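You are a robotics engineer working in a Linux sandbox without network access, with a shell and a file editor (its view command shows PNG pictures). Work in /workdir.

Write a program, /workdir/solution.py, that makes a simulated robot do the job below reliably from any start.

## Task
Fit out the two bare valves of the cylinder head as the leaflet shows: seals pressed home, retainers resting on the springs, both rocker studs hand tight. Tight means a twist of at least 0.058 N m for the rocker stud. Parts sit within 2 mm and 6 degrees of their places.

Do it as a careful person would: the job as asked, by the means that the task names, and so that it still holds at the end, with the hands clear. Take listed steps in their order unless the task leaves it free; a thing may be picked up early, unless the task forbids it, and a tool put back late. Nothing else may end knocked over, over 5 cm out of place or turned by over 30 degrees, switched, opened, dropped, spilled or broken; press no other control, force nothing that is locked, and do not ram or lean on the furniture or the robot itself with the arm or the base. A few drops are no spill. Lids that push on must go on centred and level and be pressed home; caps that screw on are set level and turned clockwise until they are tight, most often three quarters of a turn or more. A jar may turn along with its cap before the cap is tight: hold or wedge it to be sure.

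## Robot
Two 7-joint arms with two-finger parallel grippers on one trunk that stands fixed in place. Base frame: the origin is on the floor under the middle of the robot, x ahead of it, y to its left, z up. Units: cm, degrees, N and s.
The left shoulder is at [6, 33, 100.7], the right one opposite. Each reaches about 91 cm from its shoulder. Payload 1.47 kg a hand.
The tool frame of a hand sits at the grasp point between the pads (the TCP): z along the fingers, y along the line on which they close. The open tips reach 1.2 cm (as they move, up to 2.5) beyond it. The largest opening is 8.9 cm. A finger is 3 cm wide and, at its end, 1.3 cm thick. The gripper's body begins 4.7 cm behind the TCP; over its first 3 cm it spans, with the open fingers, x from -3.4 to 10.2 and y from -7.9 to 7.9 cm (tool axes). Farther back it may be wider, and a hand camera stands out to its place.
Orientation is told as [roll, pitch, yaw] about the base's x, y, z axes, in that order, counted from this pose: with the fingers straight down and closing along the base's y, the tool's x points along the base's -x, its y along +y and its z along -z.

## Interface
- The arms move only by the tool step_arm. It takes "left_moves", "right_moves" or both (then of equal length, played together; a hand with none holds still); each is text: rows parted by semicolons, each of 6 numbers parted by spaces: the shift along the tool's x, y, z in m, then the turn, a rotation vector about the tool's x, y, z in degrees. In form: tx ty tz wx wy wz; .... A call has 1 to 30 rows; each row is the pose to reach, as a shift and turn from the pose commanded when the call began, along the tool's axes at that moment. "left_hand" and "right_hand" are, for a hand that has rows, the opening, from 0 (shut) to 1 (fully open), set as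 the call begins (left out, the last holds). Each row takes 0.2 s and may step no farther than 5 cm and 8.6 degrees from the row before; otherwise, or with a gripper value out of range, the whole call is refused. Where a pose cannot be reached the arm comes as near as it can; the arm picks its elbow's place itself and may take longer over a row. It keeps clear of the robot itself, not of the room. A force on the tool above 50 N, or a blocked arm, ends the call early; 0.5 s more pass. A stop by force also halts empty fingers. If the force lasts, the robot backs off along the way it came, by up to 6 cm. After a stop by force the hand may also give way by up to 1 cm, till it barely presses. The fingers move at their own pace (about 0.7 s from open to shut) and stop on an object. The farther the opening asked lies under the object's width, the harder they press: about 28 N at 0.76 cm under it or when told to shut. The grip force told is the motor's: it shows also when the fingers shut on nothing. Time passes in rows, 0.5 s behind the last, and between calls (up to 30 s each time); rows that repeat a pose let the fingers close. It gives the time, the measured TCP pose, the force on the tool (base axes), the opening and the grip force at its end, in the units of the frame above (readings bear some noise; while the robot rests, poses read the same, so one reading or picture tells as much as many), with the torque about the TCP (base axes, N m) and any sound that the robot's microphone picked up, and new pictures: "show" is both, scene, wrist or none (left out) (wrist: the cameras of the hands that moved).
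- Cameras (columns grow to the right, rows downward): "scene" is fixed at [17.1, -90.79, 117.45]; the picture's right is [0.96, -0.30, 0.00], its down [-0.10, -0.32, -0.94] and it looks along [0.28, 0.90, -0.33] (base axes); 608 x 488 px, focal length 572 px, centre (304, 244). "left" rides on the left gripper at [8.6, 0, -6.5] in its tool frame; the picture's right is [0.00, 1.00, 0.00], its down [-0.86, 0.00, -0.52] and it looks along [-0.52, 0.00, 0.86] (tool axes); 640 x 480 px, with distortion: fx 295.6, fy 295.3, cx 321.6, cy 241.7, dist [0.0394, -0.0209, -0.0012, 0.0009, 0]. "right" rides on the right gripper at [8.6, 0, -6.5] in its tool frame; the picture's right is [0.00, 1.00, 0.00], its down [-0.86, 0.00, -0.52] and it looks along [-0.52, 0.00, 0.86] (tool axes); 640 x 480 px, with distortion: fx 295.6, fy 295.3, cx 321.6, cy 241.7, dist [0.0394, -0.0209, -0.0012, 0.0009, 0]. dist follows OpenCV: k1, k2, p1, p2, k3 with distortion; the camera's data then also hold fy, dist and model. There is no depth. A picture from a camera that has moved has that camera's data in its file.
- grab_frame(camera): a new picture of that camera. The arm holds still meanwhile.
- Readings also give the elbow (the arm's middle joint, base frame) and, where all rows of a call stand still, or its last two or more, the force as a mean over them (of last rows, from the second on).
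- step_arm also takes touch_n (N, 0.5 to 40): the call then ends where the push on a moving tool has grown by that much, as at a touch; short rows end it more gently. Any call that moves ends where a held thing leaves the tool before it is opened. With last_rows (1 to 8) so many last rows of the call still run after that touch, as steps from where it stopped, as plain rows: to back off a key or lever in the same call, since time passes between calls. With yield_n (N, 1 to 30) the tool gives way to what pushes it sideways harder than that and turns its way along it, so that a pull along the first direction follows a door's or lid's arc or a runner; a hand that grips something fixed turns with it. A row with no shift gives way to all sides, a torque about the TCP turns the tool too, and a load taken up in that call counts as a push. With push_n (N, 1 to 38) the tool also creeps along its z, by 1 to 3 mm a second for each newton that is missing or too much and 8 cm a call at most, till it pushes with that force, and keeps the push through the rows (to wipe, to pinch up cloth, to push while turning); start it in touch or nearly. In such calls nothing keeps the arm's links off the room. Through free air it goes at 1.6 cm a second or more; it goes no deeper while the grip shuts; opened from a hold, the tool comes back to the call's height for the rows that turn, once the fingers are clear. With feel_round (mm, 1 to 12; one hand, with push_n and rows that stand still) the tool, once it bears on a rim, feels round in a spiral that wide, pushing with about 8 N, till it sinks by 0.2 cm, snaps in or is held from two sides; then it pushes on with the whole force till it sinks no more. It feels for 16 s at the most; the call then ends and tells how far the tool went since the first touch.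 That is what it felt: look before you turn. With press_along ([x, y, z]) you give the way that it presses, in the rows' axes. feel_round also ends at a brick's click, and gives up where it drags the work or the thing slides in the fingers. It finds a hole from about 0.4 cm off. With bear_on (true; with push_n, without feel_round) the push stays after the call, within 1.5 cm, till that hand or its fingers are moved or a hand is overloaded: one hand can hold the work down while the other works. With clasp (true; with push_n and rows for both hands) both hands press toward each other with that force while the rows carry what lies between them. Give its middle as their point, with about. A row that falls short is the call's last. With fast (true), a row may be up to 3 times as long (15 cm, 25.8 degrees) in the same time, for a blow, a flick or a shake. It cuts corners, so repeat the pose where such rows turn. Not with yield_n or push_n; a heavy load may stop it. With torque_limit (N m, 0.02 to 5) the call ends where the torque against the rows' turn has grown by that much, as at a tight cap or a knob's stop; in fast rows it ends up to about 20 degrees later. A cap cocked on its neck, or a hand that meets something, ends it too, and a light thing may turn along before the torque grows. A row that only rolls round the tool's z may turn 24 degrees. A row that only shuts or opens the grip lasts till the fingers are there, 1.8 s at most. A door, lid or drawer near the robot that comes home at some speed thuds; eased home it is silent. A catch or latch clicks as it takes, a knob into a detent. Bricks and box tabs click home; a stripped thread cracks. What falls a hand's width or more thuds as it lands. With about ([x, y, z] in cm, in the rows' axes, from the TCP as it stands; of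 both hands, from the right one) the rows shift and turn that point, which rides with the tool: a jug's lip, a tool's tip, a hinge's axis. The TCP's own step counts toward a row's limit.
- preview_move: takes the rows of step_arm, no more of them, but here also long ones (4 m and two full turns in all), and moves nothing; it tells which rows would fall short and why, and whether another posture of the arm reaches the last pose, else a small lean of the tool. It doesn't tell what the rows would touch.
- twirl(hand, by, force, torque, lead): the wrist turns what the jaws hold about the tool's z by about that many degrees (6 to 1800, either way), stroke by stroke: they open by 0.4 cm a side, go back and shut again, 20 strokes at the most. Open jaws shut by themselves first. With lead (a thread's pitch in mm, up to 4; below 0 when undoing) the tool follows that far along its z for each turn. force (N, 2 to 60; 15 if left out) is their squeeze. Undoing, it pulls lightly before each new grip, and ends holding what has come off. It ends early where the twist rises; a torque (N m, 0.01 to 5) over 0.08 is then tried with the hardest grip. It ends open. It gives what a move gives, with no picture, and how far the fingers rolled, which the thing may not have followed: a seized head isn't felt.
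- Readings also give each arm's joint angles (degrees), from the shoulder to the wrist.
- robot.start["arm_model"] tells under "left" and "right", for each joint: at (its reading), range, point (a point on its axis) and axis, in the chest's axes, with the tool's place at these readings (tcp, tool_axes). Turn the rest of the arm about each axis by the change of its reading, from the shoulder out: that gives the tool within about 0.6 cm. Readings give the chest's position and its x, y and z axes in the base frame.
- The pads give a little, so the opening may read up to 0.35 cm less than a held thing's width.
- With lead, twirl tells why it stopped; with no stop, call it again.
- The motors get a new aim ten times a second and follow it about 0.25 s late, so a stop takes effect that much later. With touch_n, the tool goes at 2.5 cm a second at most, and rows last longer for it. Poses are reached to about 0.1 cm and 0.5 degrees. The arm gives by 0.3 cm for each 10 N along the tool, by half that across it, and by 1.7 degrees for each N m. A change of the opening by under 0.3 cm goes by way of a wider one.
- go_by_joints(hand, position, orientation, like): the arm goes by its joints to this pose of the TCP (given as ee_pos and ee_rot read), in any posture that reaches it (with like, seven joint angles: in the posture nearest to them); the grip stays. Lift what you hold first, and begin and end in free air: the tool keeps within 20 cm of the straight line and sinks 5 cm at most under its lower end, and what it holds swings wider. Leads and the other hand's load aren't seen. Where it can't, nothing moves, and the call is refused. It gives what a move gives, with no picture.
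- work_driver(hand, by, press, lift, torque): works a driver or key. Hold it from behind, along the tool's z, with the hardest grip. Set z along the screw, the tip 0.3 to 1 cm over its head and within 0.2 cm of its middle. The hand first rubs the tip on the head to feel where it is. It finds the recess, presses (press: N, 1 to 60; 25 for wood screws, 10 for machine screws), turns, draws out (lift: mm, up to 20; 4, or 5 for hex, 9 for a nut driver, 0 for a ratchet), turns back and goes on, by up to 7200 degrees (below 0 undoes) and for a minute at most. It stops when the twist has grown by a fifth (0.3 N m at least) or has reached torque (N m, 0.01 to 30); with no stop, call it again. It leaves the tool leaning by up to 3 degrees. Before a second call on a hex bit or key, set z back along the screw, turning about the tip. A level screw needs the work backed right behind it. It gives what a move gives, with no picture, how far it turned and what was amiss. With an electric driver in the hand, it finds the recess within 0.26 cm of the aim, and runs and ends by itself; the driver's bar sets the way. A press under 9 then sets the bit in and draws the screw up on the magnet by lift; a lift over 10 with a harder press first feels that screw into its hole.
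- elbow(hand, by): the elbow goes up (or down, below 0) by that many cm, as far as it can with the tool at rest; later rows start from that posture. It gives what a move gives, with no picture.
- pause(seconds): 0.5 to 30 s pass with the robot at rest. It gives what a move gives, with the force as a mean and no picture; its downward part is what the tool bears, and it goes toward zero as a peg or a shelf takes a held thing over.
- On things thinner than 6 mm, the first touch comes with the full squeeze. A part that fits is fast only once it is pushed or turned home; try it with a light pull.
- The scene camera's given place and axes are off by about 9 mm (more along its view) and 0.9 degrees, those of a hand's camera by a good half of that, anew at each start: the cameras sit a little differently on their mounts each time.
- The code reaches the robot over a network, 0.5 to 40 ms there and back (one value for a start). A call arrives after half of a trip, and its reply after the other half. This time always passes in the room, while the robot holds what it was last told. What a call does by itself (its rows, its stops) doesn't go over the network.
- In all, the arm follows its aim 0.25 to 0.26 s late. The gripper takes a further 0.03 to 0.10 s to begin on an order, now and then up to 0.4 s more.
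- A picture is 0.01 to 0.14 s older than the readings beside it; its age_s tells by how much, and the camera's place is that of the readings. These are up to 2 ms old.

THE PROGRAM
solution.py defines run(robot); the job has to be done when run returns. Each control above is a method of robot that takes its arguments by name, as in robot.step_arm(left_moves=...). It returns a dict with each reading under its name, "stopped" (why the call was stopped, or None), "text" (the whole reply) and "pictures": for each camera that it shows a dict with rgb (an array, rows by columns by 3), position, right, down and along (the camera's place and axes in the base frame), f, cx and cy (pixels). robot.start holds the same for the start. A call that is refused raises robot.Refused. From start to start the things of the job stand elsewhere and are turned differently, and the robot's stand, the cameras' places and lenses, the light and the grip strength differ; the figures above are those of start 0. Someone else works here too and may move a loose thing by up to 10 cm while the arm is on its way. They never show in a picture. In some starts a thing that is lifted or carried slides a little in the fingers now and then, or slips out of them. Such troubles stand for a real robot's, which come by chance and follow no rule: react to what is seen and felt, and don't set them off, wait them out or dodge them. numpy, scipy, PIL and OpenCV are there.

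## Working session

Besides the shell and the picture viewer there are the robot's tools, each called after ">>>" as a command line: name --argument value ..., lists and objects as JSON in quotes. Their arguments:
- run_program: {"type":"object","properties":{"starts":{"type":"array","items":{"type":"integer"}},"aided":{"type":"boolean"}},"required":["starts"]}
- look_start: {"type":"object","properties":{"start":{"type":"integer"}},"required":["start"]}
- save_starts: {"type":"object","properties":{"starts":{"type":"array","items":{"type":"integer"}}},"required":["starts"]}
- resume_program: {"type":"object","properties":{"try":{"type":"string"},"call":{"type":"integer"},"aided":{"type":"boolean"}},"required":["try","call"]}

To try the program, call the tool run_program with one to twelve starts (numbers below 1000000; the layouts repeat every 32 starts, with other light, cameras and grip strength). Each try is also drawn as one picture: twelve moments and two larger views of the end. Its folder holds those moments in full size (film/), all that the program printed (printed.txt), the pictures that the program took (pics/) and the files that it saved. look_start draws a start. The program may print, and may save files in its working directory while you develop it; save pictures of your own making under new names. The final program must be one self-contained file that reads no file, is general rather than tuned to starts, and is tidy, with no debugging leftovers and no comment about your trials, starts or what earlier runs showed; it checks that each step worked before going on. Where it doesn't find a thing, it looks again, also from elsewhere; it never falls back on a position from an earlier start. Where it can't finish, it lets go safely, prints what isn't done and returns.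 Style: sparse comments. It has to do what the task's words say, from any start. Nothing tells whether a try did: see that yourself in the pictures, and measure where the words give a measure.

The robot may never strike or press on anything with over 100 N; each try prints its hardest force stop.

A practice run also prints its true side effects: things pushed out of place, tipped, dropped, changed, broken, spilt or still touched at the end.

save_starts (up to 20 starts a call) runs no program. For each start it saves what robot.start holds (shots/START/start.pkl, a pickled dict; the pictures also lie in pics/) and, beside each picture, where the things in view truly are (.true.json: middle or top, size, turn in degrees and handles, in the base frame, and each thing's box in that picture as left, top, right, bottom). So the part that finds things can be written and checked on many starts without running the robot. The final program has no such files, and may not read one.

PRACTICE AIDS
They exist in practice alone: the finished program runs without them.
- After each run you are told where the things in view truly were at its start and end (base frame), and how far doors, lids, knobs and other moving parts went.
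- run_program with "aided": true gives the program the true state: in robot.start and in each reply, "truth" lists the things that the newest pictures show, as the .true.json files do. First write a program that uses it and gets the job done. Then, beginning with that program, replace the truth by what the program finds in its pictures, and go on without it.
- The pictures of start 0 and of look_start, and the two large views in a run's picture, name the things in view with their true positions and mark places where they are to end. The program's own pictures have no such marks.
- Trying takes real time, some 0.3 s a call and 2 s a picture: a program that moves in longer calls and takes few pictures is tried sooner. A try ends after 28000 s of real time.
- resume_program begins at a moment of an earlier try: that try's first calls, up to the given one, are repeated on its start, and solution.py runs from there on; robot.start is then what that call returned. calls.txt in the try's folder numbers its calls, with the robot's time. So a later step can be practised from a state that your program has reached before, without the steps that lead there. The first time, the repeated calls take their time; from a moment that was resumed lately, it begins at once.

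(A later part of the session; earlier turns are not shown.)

```bash
cd /workdir && cat src/a_base.py src/e_arm.py
```

```text
"""Fits the valve gear to the two bare valves of the cylinder head, as the leaflet shows.

All places are in the head's frame, in cm: the origin lies on the deck, on the line of the
valves and at mid length; x points away from the robot, y to its left, z up.
"""
import re
from collections import namedtuple
from contextlib import suppress
from functools import cache, reduce
from itertools import product

import cv2
import numpy as np
from scipy.ndimage import map_coordinates
from scipy.spatial.transform import Rotation

X, Y, Z = np.eye(3)
DOWN = np.diag([-1.0, 1.0, -1.0])
SIDES = ("left", "right")

TABLE, MAILER_TOP, RACK_TOP, RACK_X = -11.2, -10.9, -9.6, -17.0
VALVES = {"left": 7.955, "right": 3.215}
FITTED = np.array([-19.12, -14.38, -7.955, -3.215, 14.38, 19.12])
STEM_TOP, GUIDE_TOP, STUD_X, BOSS_TOP = 5.2, 1.8, 4.6, 2.2
# Drilled holes that serve as landmarks: x, y, z, radius.
HOLES = np.array(
    [(-8.165, s * y, -3.5, 0.63) for y in (5.795, 16.49, 23.48) for s in (-1, 1)]
    + [(x, s * 10.985, 1.06, 0.29) for x in (-5.075, 8.92) for s in (-1, 1)]
    + [(-2.59, k * 11.165, 0, 0.63) for k in range(-2, 3)]
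    + [(6.595, k * 11.17, 0, 0.62) for k in range(-1, 2)]
    + [(STUD_X, y, BOSS_TOP, 0.53) for y in VALVES.values()]
    + [(RACK_X, y, RACK_TOP, 0.53) for y in (-13.6, -17.2)])


class Trouble(Exception):
    """A step did not work out."""


class Lost(Trouble):
    """A part is not where it was thought to be."""


class Short(Trouble):
    """An arm fell short of a pose."""


def norm(v):
    return np.linalg.norm(v, axis=-1)


def unit(v):
    return v / (norm(v)[..., None] + 1e-12)


def turn(vector):
    return cv2.Rodrigues(np.asarray(vector, float))[0]


def about(axis, degrees):
    return turn(axis * np.radians(degrees))


def angle(a, b):
    return np.degrees(np.arccos(np.clip(np.sum(a * b, -1), -1, 1)))


def wrap(degrees):
    return (degrees + 180) % 360 - 180


def frame_of(axis):
    """The least turn that takes the z axis to this one."""
    side = np.cross(Z, axis)
    return about(unit(side) if norm(side) > 1e-6 else X, angle(Z, axis))


def hand_axes(yaw, tilt):
    """Fingers down, camera toward the robot at yaw 0; a positive tilt raises the camera."""
    return about(Z, yaw) @ about(Y, tilt) @ DOWN


def tip_reach(gap):
    """How far the fingertips lie beyond the TCP at this opening."""
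    return np.sqrt(5.5 ** 2 - (gap / 2 - 0.9) ** 2) - 3.0


# ---------------------------------------------------------------- arms

class Arm:
    """One arm. Every move starts from the latest reading, so errors do not add up."""

    def __init__(self, robot, side, calibration):
        self.robot, self.side, self.calibration = robot, side, calibration
        self.sign = 1 if side == "left" else -1
        self.model = robot.start["arm_model"][side]
        self.base = np.array(robot.start["chest position"]) + self.model["point"][0]
        self.held = self.taken = self.grip = None
        self.width, self.heard, self.barred = 0.0, "", []
        self.note(robot.start)

    def note(self, reply):
        """Takes in a reply. The joint angles give the TCP with less noise than its own reading."""
        model, side = self.model, self.side
        tcp = np.array(model["tcp"], float)
        for now, then, point, axis in [*zip(reply[side + "_joint angles"], model["at"], model["point"], model["axis"])][::-1]:
            tcp = point + about(np.array(axis), now - then) @ (tcp - point)
        tcp = reply["chest position"] + tcp @ np.array(reply["chest axes"])
        self.reading = (0.75 * tcp + 0.25 * np.array(reply[side + "_ee_pos"]),
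                        Rotation.from_euler("xyz", reply[side + "_ee_rot"], degrees=True).as_matrix() @ DOWN)
        self.reply, self.gap, self.stopped = reply, reply[side + "_finger_gap"], reply.get("stopped") or ""
        self.position, self.axes = self.calibration.to_head(*self.reading)

    def view(self):
        return View(self.reply, self.side, self.reading)

    @property
    def shoulder(self):
        return self.calibration.to_head(self.base)[0]

    def outward(self, position, axes):
        """The yaw at which the camera faces away from the shoulder, mid-range for the wrist."""
        way = position - 24.7 * axes[..., 2] - self.shoulder
        return np.degrees(np.arctan2(way[..., 1], way[..., 0])) + 180

    def twist(self, position, axes):
        yaw = np.degrees(np.arctan2(-axes[..., 1, 0] - axes[..., 0, 1], axes[..., 1, 1] - axes[..., 0, 0]))
        return wrap(yaw - self.outward(position, axes))

    def to_wrist(self, position, axes):
        fingers = axes[..., 2]
        way = position - 24.7 * fingers - self.shoulder
        return way - 7.6 * unit(way - fingers * np.sum(way * fingers, -1, keepdims=True))

    def effort(self, position, axes):
        """Nil in the middle of the arm's range, endless beyond it; the elbow is taken to be up."""
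        way = self.to_wrist(position, axes)
        stretch, ahead = norm(way), unit(way)
        up, sag = unit(Z - ahead * ahead[..., 2:]), np.arccos(np.minimum(stretch / 71, 1))[..., None]
        forearm, under = ahead * np.cos(sag) - up * np.sin(sag), -ahead * np.sin(sag) - up * np.cos(sag)
        bend, twist = np.sum(axes[..., 2] * under, -1), self.twist(position, axes)
        roll = np.degrees(np.arctan2(*[np.sum(forearm * axes[..., k], -1) for k in (1, 0)]))
        twist = np.maximum(np.abs(twist), np.abs(twist + wrap(roll - twist)) - 5)
        out = (stretch > 64.2) | (stretch < 19) | (twist > 155) | (bend < -0.3)
        for spot, barred in self.barred:
            out = out | (norm(position - spot) < 8) & ((axes * barred).sum((-1, -2)) > 2.7)
        inward = -self.sign * unit(way[..., :2])[..., 1]
        return np.where(out, np.inf, ramp(stretch, 61, 64) ** 2 + ramp(-stretch, -30, -19) ** 2
                        + 2 * ramp(-bend, -0.35, 0.3) ** 2 + ramp(inward, 0.82, 0.97) ** 2
                        + 0.5 * (np.maximum(twist - 70, 0) / 70) ** 3)

    def path(self, start, end, pace=4.5, turn_pace=8.0):
        """Poses from one pose to another; the wrist turns the way that its range allows."""
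        twists = [self.twist(*start), self.twist(*end)]
        wrist = self.sign * self.reply[self.side + "_joint angles"][6]
        for k, (_, axes) in enumerate((start, end)):
            if abs(wrist - twists[k]) > 250 and np.trace(axes.T @ self.axes) > 2.9:
                twists[k] += np.copysign(360, wrist)
        yaws = np.array(twists) + [self.outward(*start), self.outward(*end)]
        turned = np.hypot(yaws[1] - yaws[0], angle(start[1][:, 2], end[1][:, 2]))
        count = int(np.ceil(max(norm(end[0] - start[0]) / pace, turned / turn_pace, 1)))
        while True:
            poses = [(start[0] + t * (end[0] - start[0]),
                      frame_of(-unit((1 - t) * start[1][:, 2] + t * end[1][:, 2]))
                      @ hand_axes((1 - t) * yaws[0] + t * yaws[1], 0)) for t in np.linspace(0, 1, count + 1)]
            if all(np.trace(a[1].T @ b[1]) > 1 + 2 * np.cos(np.radians(turn_pace + 0.2)) for a, b in zip(poses, poses[1:])):
                return poses[1:]
            count += 1

    def rows(self, poses):
        rows, last = [], np.zeros(3)
        for position, axes in poses:
            vector = Rotation.from_matrix(self.axes.T @ axes).as_rotvec(degrees=True)
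            last = min((vector + k * unit(vector) for k in (0, -360, 360)), key=lambda option: norm(option - last))
            rows.append(" ".join(f"{v:.5f}" for v in (*(position - self.position) @ self.axes / 100, *last)))
        return ";".join(rows)

    def step(self, poses, gap=None, **options):
        options[self.side + "_moves"] = self.rows(poses)
        if gap is not None:
            options[self.side + "_hand"] = float(np.clip(gap / 8.9, 0, 1))
        try:
            self.note(self.robot.step_arm(**options))
        except self.robot.Refused as refusal:
            raise Trouble(f"a move was refused: {refusal}") from None
        self.heard += str(self.reply.get("heard", ""))
        if self.held and (self.gap < self.width - 0.6 or "left the tool" in self.stopped):
            name, self.held = self.held.shape.name, None
            raise Lost(f"the {name} slipped from the fingers")

    @property
    def pose(self):
        return self.position, self.axes

    @property
    def load(self):
        """The held part where it is now."""
        return self.held.moved(*self.pose)

    def go(self, *stops, gap=None, look=False, pace=4.5, **options):
        """Moves through the poses, or until a touch that comes twice; with look, returns the picture taken at the last one."""
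        stops, touch = list(stops), np.inf
        while stops:
            poses, ends = [], []
            for start, end in zip([self.pose] + stops, stops):
                poses += self.path(start, end, pace)
                ends.append(len(poses))
            count = min(len(poses), 21)
            shown = look and count == len(poses)
            self.step(poses[:count] + poses[-1:] * shown, gap, **options, **{"show": "wrist"} if shown else {})
            position, axes = poses[count - 1]
            if self.stopped and "touch_n" in options or "left the tool" in self.stopped:
                if norm(self.position - touch) < 0.4 or "limit" in self.stopped:
                    return None
                touch, count = self.position, int(re.search(r"row (\d+)", self.stopped)[1]) - 1
            elif self.stopped or norm(self.position - position) > 1.3 or np.trace(axes.T @ self.axes) < 2.99:
                if "touch_n" in options:
                    return None
                if self.stopped:
                    raise Trouble(f"the {self.side} arm was held up: {self.stopped}")
                log('SHORT', np.round(self.position - position, 2), round(np.trace(axes.T @ self.axes), 4), self.reply[self.side + '_force'], self.reply['text'][:300])  #DEV
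                raise Short(f"the {self.side} arm fell short")
            stops = [stop for stop, end in zip(stops, ends) if end > count]
        if look:
            view = self.view()
            self.calibration.place(view)
            self.position, self.axes = view.tool
            return view

    def shift(self, way, **options):
        return self.go((self.position + way, self.axes), **options)

    def settle(self, position, axes):
        """Goes to the pose until a touch, and again while it is off; tells how far off it remains."""
        for _ in range(3):
            self.go((position, axes), touch_n=3, pace=0.3)
            if self.stopped or np.abs(self.position - position).max() < 0.11:
                break
        return norm(self.position - position)

    def reaches(self, stops):
        """Asks the robot whether the arm can go through these poses."""
        poses = [pose for start, end in zip([self.pose] + stops, stops) for pose in self.path(start, end, 25, 50)]
        try:
            text = self.robot.preview_move(**{self.side + "_moves": self.rows(poses)})["text"]
            if "fall short" in text: log(text[:200])  #DEV
            return "fall short" not in text
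        except self.robot.Refused:
            return True

    def pulled_in(self, positions, axes, limit):
        """The positions, drawn toward the shoulder where the arm would have to stretch beyond the limit."""
        for _ in range(4):
            excess = np.maximum(norm(self.to_wrist(positions, axes)) - limit, 0)
            positions = positions + unit((self.shoulder - positions) * [1, 1, 0]) * excess[..., None]
        return positions

    def over(self, start, end, parts, held=None):
        """The stops on a low way from pose to pose that keeps the hand, and what it holds, clear of everything."""
        points = np.r_[finger_points(self.gap, 1), BODY, held.place(held.shape.faces) if held else BODY[:1]]
        direct, axes = map(np.array, zip(start, *self.path(start, end, 2.2, 8)))
        grid = self.pulled_in(direct + np.arange(0, 25, 1.5)[:, None, None] * Z, axes, 63.4)
        grid[0, [0, -1]] = start[0], end[0]
        free = np.array([np.minimum(clearance(world, parts), world[..., 2] - TABLE - 5).min(1)
                         for world in (row[:, None] + points @ axes.swapaxes(1, 2) for row in grid)])
        needs = np.minimum(*[free[0, k] + 0.15 * norm(grid - direct[k]) - 0.1 for k in (0, -1)])
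        tight = free < np.clip(needs, 0.6, 2.5)
        levels = np.minimum(np.logical_or.accumulate(tight[::-1]).sum(0), len(grid) - 1)
        corners = [0]
        while (k := corners[-1]) < len(levels) - 1:
            slopes = (levels[k + 1:] - levels[k]) / np.arange(1, len(levels) - k)
            corners.append(len(levels) - 1 - slopes[::-1].argmax())
        return [(grid[levels[k], k], axes[k]) for k in corners if levels[k]] + [end]

    def eye_at(self, eye, yaw, tilt):
        """The pose that brings the camera there, or as near as the arm reaches."""
        axes = hand_axes(yaw, tilt)
        return self.pulled_in(eye - axes @ self.calibration.mount(self.side)[0], axes, 62.5), axes

    def parked(self):
        spot = self.shoulder + [32, 34 * self.sign, 4]
        return spot, hand_axes(self.outward(spot, DOWN) + np.clip(self.twist(*self.pose), -120, 120), 0)

    @property
    def wound(self):
        """Whether the shoulder or the wrist has swung over into a posture that has little range left."""
        _, second, third, _, fifth, sixth, _ = self.reply[self.side + "_joint angles"]
        return abs(third) > (90 if second < 0 else 140) or abs(fifth) > 125 or sixth < -35

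    def ease(self):
        """Raises an elbow that has drifted aside."""
        if 35 < abs(self.reply[self.side + "_joint angles"][2]) < 90:
            with suppress(self.robot.Refused):
                self.note(self.robot.elbow(hand=self.side, by=20))

    def unwind(self):
        """Goes by the joints to the parking place, in a posture with range to spare."""
        spot, turned = self.parked()[0], about(Z, self.calibration.state[3] * 180 / np.pi)
        position = self.reading[0] + turned @ (spot - self.position)
        rotation = Rotation.from_matrix(turned @ hand_axes(self.outward(spot, DOWN), 0) @ DOWN)
        log('unwind', self.side, self.reply[self.side + '_joint angles'])  #DEV
        with suppress(self.robot.Refused):
            self.note(self.robot.go_by_joints(hand=self.side, position=list(position), like=[-45, 20, 0, 90, 0, 70, 0],
                                              orientation=list(rotation.as_euler("xyz", degrees=True))))
        log('   ->', self.reply[self.side + '_joint angles'], self.stopped)  #DEV
```

```bash
cd /workdir && sed -n 1,330p src/g_job.py
```

```text
# ---------------------------------------------------------------- the job

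LEFT, RIGHT = VALVES.values()
THREAD, LEAD = 1.1, 0.19
TIGHT, TWIST_MARGIN = 0.058, 0.045
# The parts in their places, in the leaflet's order; the studs as they stand before they are screwed in.
GOALS = [Part(shape, place) for shape, *place in [
    (SHIM, 0, LEFT, 0), (PLATE, STUD_X, (LEFT + RIGHT) / 2, BOSS_TOP),
    (SEAT, 0, LEFT, 0.15), (SEAT, 0, RIGHT, 0), (STUD, STUD_X, LEFT, 2.15), (STUD, STUD_X, RIGHT, 2.15),
    (SEAL, 0, LEFT, 1.05), (SEAL, 0, RIGHT, 1.05), (SPRING, 0, LEFT, 0.32), (SPRING, 0, RIGHT, 0.17),
    (RETAINER, 0, LEFT, 4.92), (RETAINER, 0, RIGHT, 4.77)]]
STEPS = [*product(["fit"], GOALS[:6]), *product(["screw in", "tighten"], GOALS[4:6]), *product(["fit"], GOALS[6:])]
# For each shape: the height at which it first meets something on its way down, how far above its place
# it may stop and still be past every rim for sure, and the score at which it counts as seen there.
Entry = namedtuple("Entry", "height slack score")
ENTRY = {SHIM: Entry(STEM_TOP, 1.2, 0.7), PLATE: Entry(BOSS_TOP + 0.3, 0.3, 0.35), SEAT: Entry(STEM_TOP, 0.45, 0.85),
         STUD: Entry(2.5, -9, 0.22), SEAL: Entry(STEM_TOP, 2.0, 0.55), SPRING: Entry(STEM_TOP, 0.3, 0.42),
         RETAINER: Entry(5.4, 0.22, 0.53)}


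def label(goal):
    side = "left" if goal.position[1] > LEFT - 1 else "right"
    return goal.shape.name if goal.shape in (SHIM, PLATE) else f"{side} {goal.shape.name}"


def wording(step):
    return f"{step[0]} the {label(step[1])}"


def hand_pose(held, axes, goal):
    """The hand's pose, near these axes, that brings the held part to the goal."""
    if held.shape.round:
        frame = frame_of(axes @ held.axes[:, 2])
        axes = frame @ frame_of(goal.axes[:, 2] @ frame) @ frame.T @ axes
    else:
        axes = goal.axes @ held.axes.T
    return goal.position - axes @ held.position, axes


def misplacement(part, goal):
    """How far the part is off sideways; for the plate, at the worse of its holes."""
    points = np.outer([0] if part.shape.round else [-2.37, 2.37], Y)
    return norm((part.place(points) - goal.place(points))[:, :2]).max()


class Job:
    def __init__(self, robot):
        self.robot, self.calibration = robot, Calibration(np.zeros(4), [])
        self.arms = [Arm(robot, side, self.calibration) for side in SIDES]
        self.active, self.loose, self.fitted, self.done = None, [], {}, set()
        self.surveys, self.fresh, self.unsure, self.missed = [], False, True, []

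    @property
    def todo(self):
        return [step for step in STEPS if step not in self.done]

    def others(self, part=None):
        return [other for other in [*self.loose, *self.fitted.values()] if other is not part]

    def use(self, arm):
        """Gets the other arm out of this one's way, and this one into a good posture."""
        if self.active is not arm or arm.wound:
            self.park()
            self.active = arm
            arm.note(arm.reply)
        arm.ease()

    def travel(self, arm, pose, **options):
        for _ in range(2):
            self.use(arm)
            view = arm.go(*arm.over(arm.pose, pose, self.others(), arm.held), **options)
            if arm.held or not arm.wound:
                break
        return view

    def park(self):
        if arm := self.active:
            try:
                arm.go(*arm.over(arm.pose, arm.parked(), self.others(), arm.held))
            except Short:
                arm.shift(Z * max(16 - arm.position[2], 0.1), touch_n=8)
            if arm.wound or norm(arm.position - arm.parked()[0]) > 8:
                arm.unwind()
            arm.ease()
        self.active = None

    # ------------------------------------------------------------ looking

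    def locate(self):
        """Finds the head in the first pictures, or else from high above the bench."""
        for tilt in (None, 35, 50, 20):
            for arm in self.arms if tilt else ():
                arm.go((np.array([45, 20 * arm.sign, 115]), hand_axes(-20 * arm.sign, tilt - 20)), look=True)
            views = [arm.view() for arm in self.arms]
            found = sorted(((find_head(view), view) for view in views), key=lambda pair: -pair[0][0])
            if found[0][0][0] > 4:
                calibration = Calibration(found[0][0][1:], views)
                if max([calibration.place(view) for _, view in found]) > 4:
                    break
        else:
            raise Trouble("the cylinder head was not found")
        self.calibration, self.active = calibration, self.arms[0]
        for arm in self.arms:
            arm.calibration = calibration
            arm.note(arm.reply)

    def look_from(self, arm, poses):
        """The views from those of the poses that the arm gets to."""
        views = []
        for pose in poses:
            try:
                views.append(self.travel(arm, pose, gap=8.9, look=True))
            except Trouble as trouble:
                print(trouble)
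        return views

    def look_farther(self):
        """Sights of the bench beyond the ends of the head and the rack, where a fallen part may have rolled."""
        views = []
        for arm in sorted(self.arms, key=lambda arm: arm is not self.active):
            s, eyes = arm.sign, [(6, 41, -90), (13, 35, 180)]
            eyes += [(-2, 64, 180), (-14, 66, -90), (-14, 86, -90)] if arm.side == "left" else []
            views += self.look_from(arm, [arm.eye_at(np.array([x, y * s, 17]), yaw * s, 12) for x, y, yaw in eyes])
        log('far', [(np.round(v.eye).tolist(), v.holes) for v in views])  #DEV
        record_survey(views, self)  #DEV
        return [Sight(view) for view in views]

    def survey(self):
        """Looks over the bench with both hands and finds the loose parts; each survey looks from new places."""
        offset = np.array([(0, 0, 0), (-2, 4, -2), (2, -5, 1), (0, 2, 3)][len(self.surveys) % 4])
        views = []
        for arm in sorted(self.arms, key=lambda arm: (arm is self.active) != bool(self.surveys)):
            s = arm.sign
            poses = [arm.eye_at(offset + (x, y * s, z), yaw * s, tilt) for x, y, z, yaw, tilt in [
                (-20, -6, 15, 90, 12), (-20, 15, 15, 90, 12), (-6, 9, 21, 130, 35), (-6, 5, 21, 230, 35),
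                (-23, 12, 15, -90, 12), (-23, 33, 15, -90, 12)]]
            views += self.look_from(arm, poses[::-1] if arm.twist(*arm.pose) * s > 0 else poses)
        for view in views:
            self.calibration.place(view, learn=False)
        self.surveys.append(views)
        self.loose, self.fresh, self.unsure = [], True, False
        self.find_parts([Sight(view) for view in views])
        log('survey', [v.holes for v in views], np.round(self.calibration.state[:3], 2), ' '.join('%s%.2f' % (p.shape.name[-4:], p.score) for p in self.loose))  #DEV
        record_survey(views, self)  #DEV

    def find_parts(self, sights):
        """Finds the parts that are not fitted: on the table and the rack, else at their places or on the deck."""
        self.recheck(sights)
        table, doubtful = Search(sights, "rack"), {}
        for shape in (SHIM, SEAL, SEAT, PLATE, SPRING, STUD, RETAINER):
            found = table.find(shape, self.missing(shape), self.others())
            self.loose += [part for part in found if self.trust(part) > 1.3 * shape.sure][:self.missing(shape)]
            doubtful[shape] = [part for part in found if part not in self.loose]
        for goal in [goal for verb, goal in self.todo if verb == "fit" and goal not in self.fitted][:2]:
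            if self.missing(goal.shape):
                self.take_stock(goal, sights)
        for shape, found in doubtful.items():
            if self.missing(shape) and len(self.surveys) > 1:
                # What the first pictures showed on the deck as well is no fallen part.
                first = [Sight(view) for view in self.surveys[0]]
                found += [part for part in Search(sights, "deck").find(shape, self.missing(shape), self.others())
                          if fit(part, first, [0] * 6, stages=0).edge_score < 0.45 * part.edge_score]
                if shape is self.todo[0][1].shape and all(self.trust(part) < 1.3 * shape.sure for part in found):
                    found += Search(self.look_farther(), "far").find(shape, self.missing(shape), self.others())
            self.loose += sorted(found, key=self.trust, reverse=True)[:self.missing(shape)]

    def trust(self, part):
        """The part's score, less for each time that it was not found there at close range."""
        return part.score * 0.8 ** sum(other.shape is part.shape and norm(other.middle - part.middle) < 2 for other in self.missed)

    def missing(self, shape):
        return sum(goal.shape is shape for goal in GOALS) - sum(part.shape is shape for part in self.others())

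    def feel_height(self):
        """Touches the table at a free spot, as the pictures leave its height a millimetre unsure."""
        arm, spot = self.active, np.r_[Planner(self.arms, self.loose, self.active).front_spots()[0], TABLE]
        self.travel(arm, (spot + 9 * Z, hand_axes(arm.outward(spot, DOWN) + 90 * arm.sign, 0)), gap=0)
        arm.go((spot + (tip_reach(0) + 0.8) * Z, arm.axes), touch_n=2)
        arm.shift(-1.5 * Z, touch_n=2, pace=0.1)
        log('felt', bool(arm.stopped), round(arm.reading[0][2] - tip_reach(0) - TABLE, 2), round(self.calibration.state[2], 2))  #DEV
        if arm.stopped and abs(arm.position[2] - tip_reach(0) - TABLE) < 0.6:
            self.calibration.felt_height(arm.reading[0][2] - tip_reach(0) - TABLE)
        arm.shift(7 * Z)

    def sharpen(self, part, view):
        """The loose part as a close view shows it; the parts round it must be where they were, too."""
        sight, others, shape = Sight(view), self.others(part), part.shape
        for other in self.loose if not self.fresh else ():
            if other is not part and sight.shows(other.place(other.shape.faces) + 0.3 * Z, self.others(other)).mean() > 0.9:
                if fit(other, [sight], (0.2, 0.2, 0.05, 1, 1, 1), self.others(other), stages=2).score < 0.35 * other.shape.sure:
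                    raise Lost(f"a {other.shape.name} is not where it was")
        if not sight.model(part, others):
            return part
        tilt = 5 if shape.height < 1 else 3 if 3 < part.lean < 177 else 0.3
        spin = 3 if shape is PLATE or 45 < part.lean < 135 else 0
        seen = likeliest(fit(part, [sight], (play, play, 0.03, tilt, tilt, spin), others) for play in (0.15, 0.45))
        record('pick', view, part, others, seen)  #DEV
        faint = seen.score < 0.6 * shape.sure and seen.edge_score < 0.3
        if faint and self.fresh and part.score > max(1.3 * shape.sure, self.trust(part)):
            # It was missed here before, yet the survey has shown it clearly again.
            return part
        if faint or norm(seen.middle - part.middle) > 0.6 + self.fresh:
            self.missed += [part] * self.fresh
            raise Lost(f"the {shape.name} is not where it was")
        return settled(seen)

    def look_at_load(self, arm, pose, doubt=False):
        """Moves to the pose and sees how the part sits in the fingers: as it was taken, or after a slide."""
        view = arm.go(pose, look=True)
        sights, others, load = [Sight(view)], self.others(), arm.taken.moved(*arm.pose)
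        shape = load.shape
        seen = fit(load, sights, (0.12, 0.04, 0.05, 0.4, 2 if shape.height < 1 else 0.6, 0.3), others, arm.axes)
        play = (0.12, 0.05, 0.2, 0.4, 0.6, 0) if shape is STUD and not doubt else (0.25, 0.05, 0.2, 1, 5, 1)
        slid = likeliest(fit(Part(shape, load.position - drop * Z, load.axes), sights, play, others, arm.axes)
                         for drop in (0, 0.45, 0.9))
        record('held', view, load, others, seen)  #DEV
        if slid.score > seen.score + (0.02 if doubt else 0.06):
            log('SLID %.2f' % slid.score, np.round(slid.middle - load.middle, 2), round(slid.lean))  #DEV
            # One picture tells little about distance, so a shift along the line of sight alone is not believed.
            ray, shift = unit(slid.middle - view.eye), slid.middle - load.middle
            limit = 1.5 * norm(np.cross(shift, ray))
            seen = Part(shape, slid.position - (shift @ ray - np.clip(shift @ ray, -limit, limit)) * ray, slid.axes)
        arm.held = seen.within(*arm.pose)
        return seen.score

    def inspect(self, goal, sights):
        """The part at this place as the sights show it, if there is one, and whether it sits right."""
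        shape = goal.shape
        others = [part for part in self.others() if part.shape is not shape or misplacement(part, goal) > 1]
        if shape is PLATE:
            seen = likeliest(fit(goal, sights, (play, play, 0.02, 0.5, 0.5, 10 * play), others) for play in (0.15, 0.45))
        else:
            seen = fit(goal, sights, (0.05, 0.05, 0.1, 1.5, 1.5, 0), others)
        if shape not in (PLATE, STUD):
            high = likeliest(fit(Part(shape, goal.position + lift * Z), sights, (0.1, 0.1, 0.2, 6, 6, 0), others)
                             for lift in np.arange(0.35, ENTRY[shape].height - goal.position[2] + 0.4, 0.6))
            seen = high if high.score > seen.score + 0.06 else seen
        record('placed', sights[0].view, goal, others, seen)  #DEV
        if seen.score < ENTRY[shape].score:
            return None, False
        aside, above = 0.27 if shape is PLATE else 0.2, 0.05 if shape is SEAL else 0.25
        return seen, misplacement(seen, goal) < aside and seen.position[2] < goal.position[2] + above and seen.lean < 6

    def take_stock(self, goal, sights, placed=False):
        """Notes the part at this place as fitted or as loose; tells whether there is one.

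        A seal just let go counts only if it has snapped, a stud only in a plate that sits right.
        """
        seen, right = self.inspect(goal, sights)
        sure = placed and "snap" in self.active.heard
        if sure or right and not (placed and goal.shape is SEAL) and (goal.shape is not STUD or GOALS[1] in self.fitted):
            self.fitted[goal] = Part(goal.shape, goal.position)
        elif seen:
            self.loose.append(seen)
        return bool(seen or sure)

    def recheck(self, sights):
        """Reopens the steps whose parts lie open to knocks and have left their places."""
        def absent(*goals):
            return not any(self.inspect(goal, sights)[0] for goal in goals)

        studs = [goal for goal in GOALS[4:6] if goal in self.fitted and ("screw in", goal) not in self.done]
        gone = [goal for goal in studs if absent(self.fitted[goal])]
        for y in (LEFT, RIGHT):
            stack = [goal for goal in GOALS if not norm(goal.position[:2] - [0, y])]
            for k, goal in enumerate(stack):
                if goal.shape is not SEAL and [g for g in stack[k:] if g in self.fitted] == [goal] and absent(*stack[k:k + 2]):
                    gone.append(goal)
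        if GOALS[1] in self.fitted and GOALS[5] not in self.fitted and not self.inspect(GOALS[1], sights)[1]:
            gone += [GOALS[1], *studs]
        for goal in set(gone):
            log('REOPEN', label(goal))  #DEV
            del self.fitted[goal]
            self.done.discard(("fit", goal))

    # ------------------------------------------------------------ handling

    def plan(self, parts, targets=()):
        """The first of the parts that can be carried toward a target, or else aside, and its carry."""
        for part in parts:
            planner = Planner(self.arms, self.others(part), self.active)
            for _ in range(8):
                carry = planner.rescue(part) if targets is None else planner.route(part, targets)
                if not carry:
                    break
                log('plan', describe(carry))  #DEV
                if self.in_reach(part, carry):
                    return part, carry
        return None

    def in_reach(self, part, carry):
        """Asks the robot about the carry, and bars the pose that it cannot reach."""
        arm, grip = carry.arm, carry.grip
        self.use(arm)
        pick, place = grip.pose(carry.part, carry.pick.spin), grip.pose(carry.target.part, carry.place.spin)
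        before, after, above = [(pose[0] + way[-1], pose[1]) for pose, way in (
            (pick, carry.pick.empty), (pick, carry.pick.laden), (place, carry.place.laden))]
        first = arm.over(arm.pose, before, self.others()) + [pick, after]
        if arm.reaches(first + arm.over(after, above, self.others(part), carry.part.within(*pick)) + [place]):
            return True
        arm.barred.append(place if arm.reaches(first) else pick)
        return False

    def pick(self, part, carry):
        arm, grip, access = carry.arm, carry.grip, carry.pick
        position, axes = grip.pose(carry.part, access.spin)
        seen = self.sharpen(part, self.travel(arm, (position + access.empty[-1], axes), gap=access.gap, look=True))
        self.loose[self.loose.index(part)], self.fresh = seen, False
        taken = carry.part.within(part.position, part.axes).moved(seen.position, seen.axes)
        position, axes = hand_pose(carry.part.within(position, axes), axes, taken)
        way = [(position + offset, axes) for offset in access.empty[:0:-1]]
        arm.go(*way[1:], (position + access.empty[1] * min(1, 1.2 / norm(access.empty[1])), axes), touch_n=3)
        if not arm.stopped:
            flat = part.shape.height < 1 and hand_room(position, axes, grip.width, (), False).min() < 0.1
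            arm.settle(position - 0.4 * flat * Z, axes)
        log('pick off', np.round(arm.position - position, 2), bool(arm.stopped))  #DEV
        if norm(arm.position - position) > 0.55:
            arm.go(*[pose for pose in way[::-1] if pose[0][2] > arm.position[2]], touch_n=6)
            arm.barred.append((position, axes))
            raise Lost(f"the fingers met something on their way to the {part.shape.name}")
        arm.step([arm.pose], gap=0)
        log('grip %.2f/%.2f' % (arm.gap, grip.width), arm.reply[arm.side + '_finger_force'], arm.reply[arm.side + '_force'])  #DEV
        if not -0.45 < arm.gap - grip.width < 0.5:
            arm.step([arm.pose], gap=access.gap)
            arm.go(*way[::-1], touch_n=6)
            self.missed.append(part)
            raise Lost(f"the fingers missed the {part.shape.name}")
        arm.held = arm.taken = taken.within(*arm.pose)
        arm.held.position[1] -= arm.held.middle[1]
        arm.width, arm.grip = arm.gap, grip
```

```bash
cd /workdir && sed -n 330,630p src/g_job.py
```

```text
        arm.width, arm.grip = arm.gap, grip
        self.loose.remove(seen)
        way = [(position + offset, axes) for offset in access.laden[1:]]
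        try:
            arm.go(*way, pace=2)
        except Lost:
            arm.go(*[pose for pose in way if pose[0][2] > arm.position[2]], touch_n=6)
            raise

    def release(self, arm, gap):
        arm.held = None
        before = arm.position  #DEV
        arm.step([arm.pose], gap=gap)
        log('release', np.round(arm.position - before, 2), arm.reply[arm.side + '_force'], arm.gap)  #DEV

    def put_down(self, arm, target, place):
        """Lowers the held part onto the table; one that is to tip over is let go just above it."""
        rest = target.part
        position, axes = hand_pose(arm.held, arm.grip.pose(rest, place.spin)[1], rest)
        self.travel(arm, (position + (target.drop + 2) * Z, axes))
        doubt = target.kind == UNKNOWN
        if not doubt:
            doubt = self.look_at_load(arm, (position + 2 * Z, axes)) < 0.8 * rest.shape.sure
            position, axes = hand_pose(arm.held, axes, rest)
        heights = (target.drop + 0.9, target.drop - 0.4) if target.drop > 1 else (1, -1.2)
        arm.go(*[(position + height * Z, axes) for height in heights], touch_n=2)
        self.loose.append(Part(rest.shape, np.r_[arm.load.position[:2], rest.position[2]], rest.axes))
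        self.unsure |= doubt or arm.load.position[2] > rest.position[2] + target.drop + 0.2
        log('put down', np.round(arm.load.position - rest.position, 2), truth_near(arm.load, rest))  #DEV
        self.release(arm, place.gap)
        arm.shift(RISE * Z, touch_n=8)

    def insert(self, arm, goal, place):
        """Lines the held part up with its place by sight, then lowers it by touch; if need be, again from another side."""
        hover = Part(goal.shape, np.r_[goal.position[:2], ENTRY[goal.shape].height + 1.1])
        for attempt in range(3):
            position, axes = hand_pose(arm.held, arm.grip.pose(goal, place.spin)[1], hover)
            self.travel(arm, (position + Z, axes))
            for _ in range(3):
                self.look_at_load(arm, hand_pose(arm.held, axes, hover), attempt > 0)
                if norm(arm.load.position[:2] - goal.position[:2]) < 0.25 and arm.load.lean < 3:
                    break
            arm.settle(*hand_pose(arm.held, axes, Part(goal.shape, hover.position - 0.6 * Z)))
            if self.lower(arm, goal):
                return place
            arm.barred.append(arm.pose)
            arm.shift((hover.position - arm.load.position) * Z, touch_n=10)
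            if arm.stopped:
                return place
            place = Planner([arm], self.others(), arm).access(goal, arm.grip, arm, goal.shape.drop) or place
        raise Trouble(f"the {label(goal)} does not go in")

    def lower(self, arm, goal):
        """Brings the held part down past every rim, feeling round where it rests on one."""
        def miss():
            log('  low', np.round(arm.load.position - goal.position, 2), arm.stopped[-90:-45], arm.heard, arm.reply[arm.side + '_force'], truth_near(arm.load, goal))  #DEV
            return arm.load.position - goal.position

        def press(force, aim=0.0):
            arm.shift(-miss() * [aim, aim, 1] - 0.6 * Z, touch_n=force, pace=1.5)

        shape, slack, arm.heard = goal.shape, ENTRY[goal.shape].slack, ""
        press(3, 0.6)
        if shape is PLATE:
            for _ in range(6):
                if norm(miss()[:2]) < 0.09:
                    break
                arm.shift(0.3 * Z - 0.6 * miss() * [1, 1, 0])
                press(2)
            return miss()[2] < slack
        for _ in range(3):
            before = miss()[2]
            if before < slack:
                break
            arm.step([arm.pose] * 2, push_n=6, feel_round=3, press_along=list(-Z @ arm.axes))
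            if miss()[2] > before - 0.15:
                break
        if shape is SEAL and miss()[2] < slack and "snap" not in arm.heard:
            arm.step([arm.pose] * 7, push_n=20, press_along=list(-Z @ arm.axes))
        if shape is STUD:
            return "two sides" in arm.stopped and miss()[2] < 0.9 and norm(miss()[:2]) < 0.5
        return miss()[2] < max(slack, 0.3)

    def fish_out(self, part):
        """Drags a part out from under the head's overhang, with the fingers laid between the table and the head's face."""
        (x, y, z), gap = part.middle, np.ptp(part.place(part.shape.faces)[:, 1]) + 1.1
        for tilt, arm in product((30, 34, 38, 45), self.arms) if x > -11.7 and z < TABLE + 2 and gap < 8.5 else ():
            axes = hand_axes(180, tilt)
            points, back = np.r_[finger_points(gap), BODY] @ axes.T, -axes[:, 2]
            ends = [x + 0.3, y, TABLE + 0.1] - points[points[:, 2].argmin()] * [1, 0, 1] - np.outer(np.arange(0, 6, 0.1), X)
            end = ends[(clearance(ends[:, None] + points).min(1) > 0).argmax()]
            start, drag = end - 0.8 * X, min(x + 12.4, 3) * X
            way = along(np.array([end, end - drag, end - drag + RISE * back]))
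            if clearance(way[:, None] + points, self.others(part)).min() < -0.1 or arm.effort(way, axes).max() > 1.5:
                continue
            self.travel(arm, (start + RISE * back, axes), gap=gap, look=True)
            arm.go((start + 0.7 * back, axes), touch_n=3)
            arm.go((start - 0.4 * Z, axes), touch_n=2, pace=0.2)
            log('fish down', np.round(arm.position - end, 2), bool(arm.stopped), tilt, arm.side)  #DEV
            arm.shift(min(ends[0, 0] - start[0], 2.2) * X + 0.03 * Z, touch_n=3, pace=0.2)
            log('fish in', np.round(arm.position - end, 2), bool(arm.stopped), arm.reply[arm.side + '_force'])  #DEV
            arm.step([arm.pose], gap=0)
            log('fish grip', arm.gap, arm.reply[arm.side + '_force'])  #DEV
            arm.shift(0.12 * Z - drag, touch_n=5, pace=0.5)
            log('fish out', np.round(arm.position - end, 2), arm.gap, arm.stopped[:60], truth_near(part))  #DEV
            arm.step([arm.pose], gap=gap)
            arm.shift(RISE * back, touch_n=8)
            self.unsure = True
            return True
        return False

    def fit_in(self, goal):
        """Does one carry toward the goal, or out of the wanted part's way; tells whether the part is in its place now."""
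        if goal in self.fitted:
            return True
        shape = goal.shape
        parts = sorted((part for part in self.loose if part.shape is shape),
                       key=lambda part: (misplacement(part, goal) > 1, part.lean > 35))
        if not parts:
            raise Lost(f"no {shape.name} is in sight")
        standing = [part for part in self.loose if shape is PLATE and part.shape is STUD and part.middle[2] > 4]
        choice = self.plan(standing) or self.plan(parts, [Target(goal, shape.drop, 0, FINAL)])
        if (not choice or choice[1].grip.cost > 6) and shape.height > 1.3 and any(self.fish_out(part) for part in parts):
            return False
        near = sorted((part for part in self.loose if part not in parts), key=lambda part: norm(part.middle - parts[0].middle))
        near = [part for part in near if norm(part.middle - parts[0].middle) < 7]
        if not (choice := choice or self.plan(parts, None) or self.plan(near)):
            raise Lost(f"there is no way to take the {shape.name}")
        part, carry = choice
        arm = carry.arm
        self.pick(part, carry)
        if carry.target.kind != FINAL:
            self.put_down(arm, carry.target, carry.place)
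            return False
        self.release(arm, self.insert(arm, goal, carry.place).gap)
        above = np.r_[arm.position[:2], max(arm.position[2] + 5, 11)], arm.axes
        try:
            view = arm.go(above, look=True)
        except Short:
            # After a push the robot counts its rows from a pose below the one that it reads.
            view = arm.go(above, look=True)
        if not self.take_stock(goal, [Sight(view)], placed=True):
            raise Lost(f"the {label(goal)} is not in its place")
        return goal in self.fitted

    def clear(self):
        """After a mishap: lifts the hand, and sets what it still holds down on the table."""
        arm = self.active
        if not arm:
            return
        if not arm.held and arm.gap > 0.3:
            arm.step([arm.pose], gap=arm.gap + 0.5)
        arm.shift(Z * np.clip(12 - arm.position[2], 0.1, 7), touch_n=8)
        if arm.held:
            planner = Planner([arm], self.others(), arm)
            for rest in planner.rests(arm.held.shape):
                if place := planner.access(rest.part, arm.grip, arm, 0.6):
                    return self.put_down(arm, rest, place)
            arm.shift(Z * (TABLE - arm.position[2]), touch_n=3)
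            self.release(arm, arm.gap + 1)
            arm.shift(RISE * Z)

    # ------------------------------------------------------------ screwing

    def stroke(self, stud, grips, yaws, gap, sink=0.0):
        """The arm and the grip that can turn the stud farthest at a time, with the first yaw and the span."""
        ways = []
        spins = np.array([about(Z, yaw) for yaw in yaws])
        for grip in grips:
            positions, axes = grip.pose(stud, spins)
            roomy = hand_room(positions - sink * Z, axes, gap, self.others(stud)).min(1) > 0.03
            for arm in self.arms:
                free = roomy & (arm.effort(positions + Z, axes) < 1.3) & (np.abs(arm.twist(positions, axes)) < 120)
                for start, end in np.flatnonzero(np.diff(np.r_[0, free, 0])).reshape(-1, 2):
                    if (span := min(yaws[start] - yaws[end - 1], 165)) > 25:
                        ways.append((np.log(span) - grip.tilt / 70 + 0.03 * (arm is self.active),
                                     arm, grip, (yaws[start] + yaws[end - 1] + span) / 2, span))
        if not ways:
            raise Trouble(f"the {label(stud)} cannot be turned")
        log('stroke', [(w[1].side, w[2].tilt, int(w[3]), int(w[4])) for w in [max(ways, key=lambda way: way[0])]])  #DEV
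        return max(ways, key=lambda way: way[0])[1:]

    def turn_stud(self, arm, stud, degrees, lead=0.0, **options):
        """Turns the hand clockwise about the stud, following the thread's lead."""
        (position, axes), centre = arm.pose, stud.position
        steps = np.linspace(0, degrees, 1 + int(np.ceil(abs(degrees) / (20 if options.get("fast") else 8.3))))[1:]
        arm.step([(centre + about(Z, -a) @ (position - centre) - lead * a / 360 * Z, about(Z, -a) @ axes) for a in steps], **options)
        if arm.stopped:
            raise Trouble(f"the hand was held up at the {label(stud)}: {arm.stopped}")

    def take_hold(self, arm, stud, pose, width):
        arm.go(pose, touch_n=4)
        if norm(arm.position - pose[0]) > 0.5:
            raise Trouble(f"the fingers met something at the {label(stud)}")
        arm.step([arm.pose], gap=0)
        if abs(arm.gap - width) > 0.35:
            raise Trouble(f"the fingers missed the {label(stud)}")

    def screw_in(self, goal):
        """Runs the stud down by its shank, on which the fingers slip once it is seated."""
        stud, down = self.fitted[goal], Part(STUD, goal.position - THREAD * Z)
        left = stud.position[2] - down.position[2]
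        grips = [proper_grip(STUD, STUD.holds[0], tilt, 0.9, 0) for tilt in TILTS[:9]]
        arm, grip, first, span = self.stroke(stud, grips, np.arange(360, 0, -5), 2.2, left)
        position, axes = grip.pose(stud, about(Z, first))
        self.travel(arm, (position + 3.5 * Z, axes), gap=1.9)
        for turned in np.arange(0, left / LEAD * 360 + 160, span):
            self.take_hold(arm, stud, (position - min(LEAD * turned / 360, left) * Z, axes), grip.width)
            self.turn_stud(arm, stud, span, LEAD)
            arm.step([arm.pose], gap=1.9)
            self.turn_stud(arm, stud, -span, fast=True)
        seen, right = self.inspect(down, [Sight(arm.shift(5 * Z, look=True))])
        if not seen:
            raise Lost(f"the {label(goal)} is not screwed in")
        log('screwed', truth_near(seen, down))  #DEV
        stud.position[2] = down.position[2] if right else min(seen.position[2], goal.position[2])
        return right

    def twist_on(self, arm, stud):
        """The torque with which the stud resists the hand, in N m."""
        lever = turn(Z * self.calibration.state[3]) @ (arm.position - stud.position) / 100
        return arm.reply[arm.side + "_torque"][2] + np.cross(lever, arm.reply[arm.side + "_force"])[2]

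    def tighten(self, goal):
        """Turns the stud by its hexagon until it holds the twist. Only the fingers' corners fit in beside the plate's riser."""
        stud = self.fitted[goal]
        grips = [proper_grip(STUD, STUD.holds[2], tilt, 0.28 - tilt / 43, -1.15) for tilt in range(0, 22, 3)]
        arm, grip, first, span = self.stroke(stud, grips, np.arange(194, 146, -2) + 18 * (stud.position[1] < LEFT - 1), 2.1)
        position, axes = grip.pose(stud, about(Z, first))
        self.travel(arm, (position + 5 * Z, axes), gap=2.6, look=True)
        arm.go((position + 1.3 * Z, axes), touch_n=3)
        for back in (0, 0.05, 0.1, 0.15):
            arm.settle(position + 0.9 * Z - back * X, axes)
            arm.go((position - 0.7 * Z - back * X, axes), touch_n=3, pace=0.2)
            log('hex off', np.round(arm.position - position, 2), bool(arm.stopped), arm.reply[arm.side + '_force'])  #DEV
            if arm.position[2] < position[2]:
                break
        self.take_hold(arm, stud, (arm.position + 0.08 * Z, arm.axes), grip.width)
        twists = [TIGHT]
        for _ in range(round(span / 4.6)):
            self.turn_stud(arm, stud, 4.6)
            twists.append(self.twist_on(arm, stud))
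            log('  hex %.3f' % twists[-1], arm.gap, arm.heard, arm.reply[arm.side + '_force'], [t['yaw'] for t in arm.reply.get('truth', []) if 'stud' in t['name'] and abs(t['centre'][1] - self.calibration.state[1] - stud.position[1]) < 1])  #DEV
            if tight := np.mean(twists[-2:]) > TIGHT + TWIST_MARGIN:
                break
        arm.step([arm.pose], gap=2.4)
        arm.shift(6 * Z, touch_n=6)
        if tight:
            print(f"the {label(goal)} holds a twist of {max(twists):.2f} N m")
        else:
            self.done.remove(("screw in", goal))
        return tight

    # ------------------------------------------------------------ the order of things

    def work(self):
        """Takes the first step that is open, again and again; after a mishap it looks over the bench anew."""
        actions, patience = {"fit": self.fit_in, "screw in": self.screw_in, "tighten": self.tighten}, dict.fromkeys(STEPS, 18)
        while steps := [step for step in self.todo if patience[step] > 0 or step[0] != "tighten"]:
            if DEV.get('skip') and patience[steps[0]] < DEV['skip']: log('SKIP', label(steps[0][1])); self.done.add(steps[0]); self.fitted.setdefault(steps[0][1], Part(steps[0][1].shape, steps[0][1].position)); continue  #DEV
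            if patience[step := steps[0]] <= 0:
                break
            checkpoint(self)  #DEV
            patience[step] -= 1
            try:
                if self.unsure:
                    self.clear()
                    self.survey()
                elif actions[step[0]](step[1]):
                    print("done:", wording(step))
                    self.done.add(step)
                    for arm in self.arms:
                        arm.barred = []
            except Trouble as trouble:
                print(trouble)
                self.unsure = True


def run(robot):
    job = Job(robot)
    try:
        job.locate()
        job.survey()
        job.feel_height()
        job.work()
    except Trouble as trouble:
        print(trouble)
    try:
        job.clear()
        job.park()
    except Trouble as trouble:
        print(trouble)
    if job.todo:
        print("not done:", ", ".join(map(wording, job.todo)))
```

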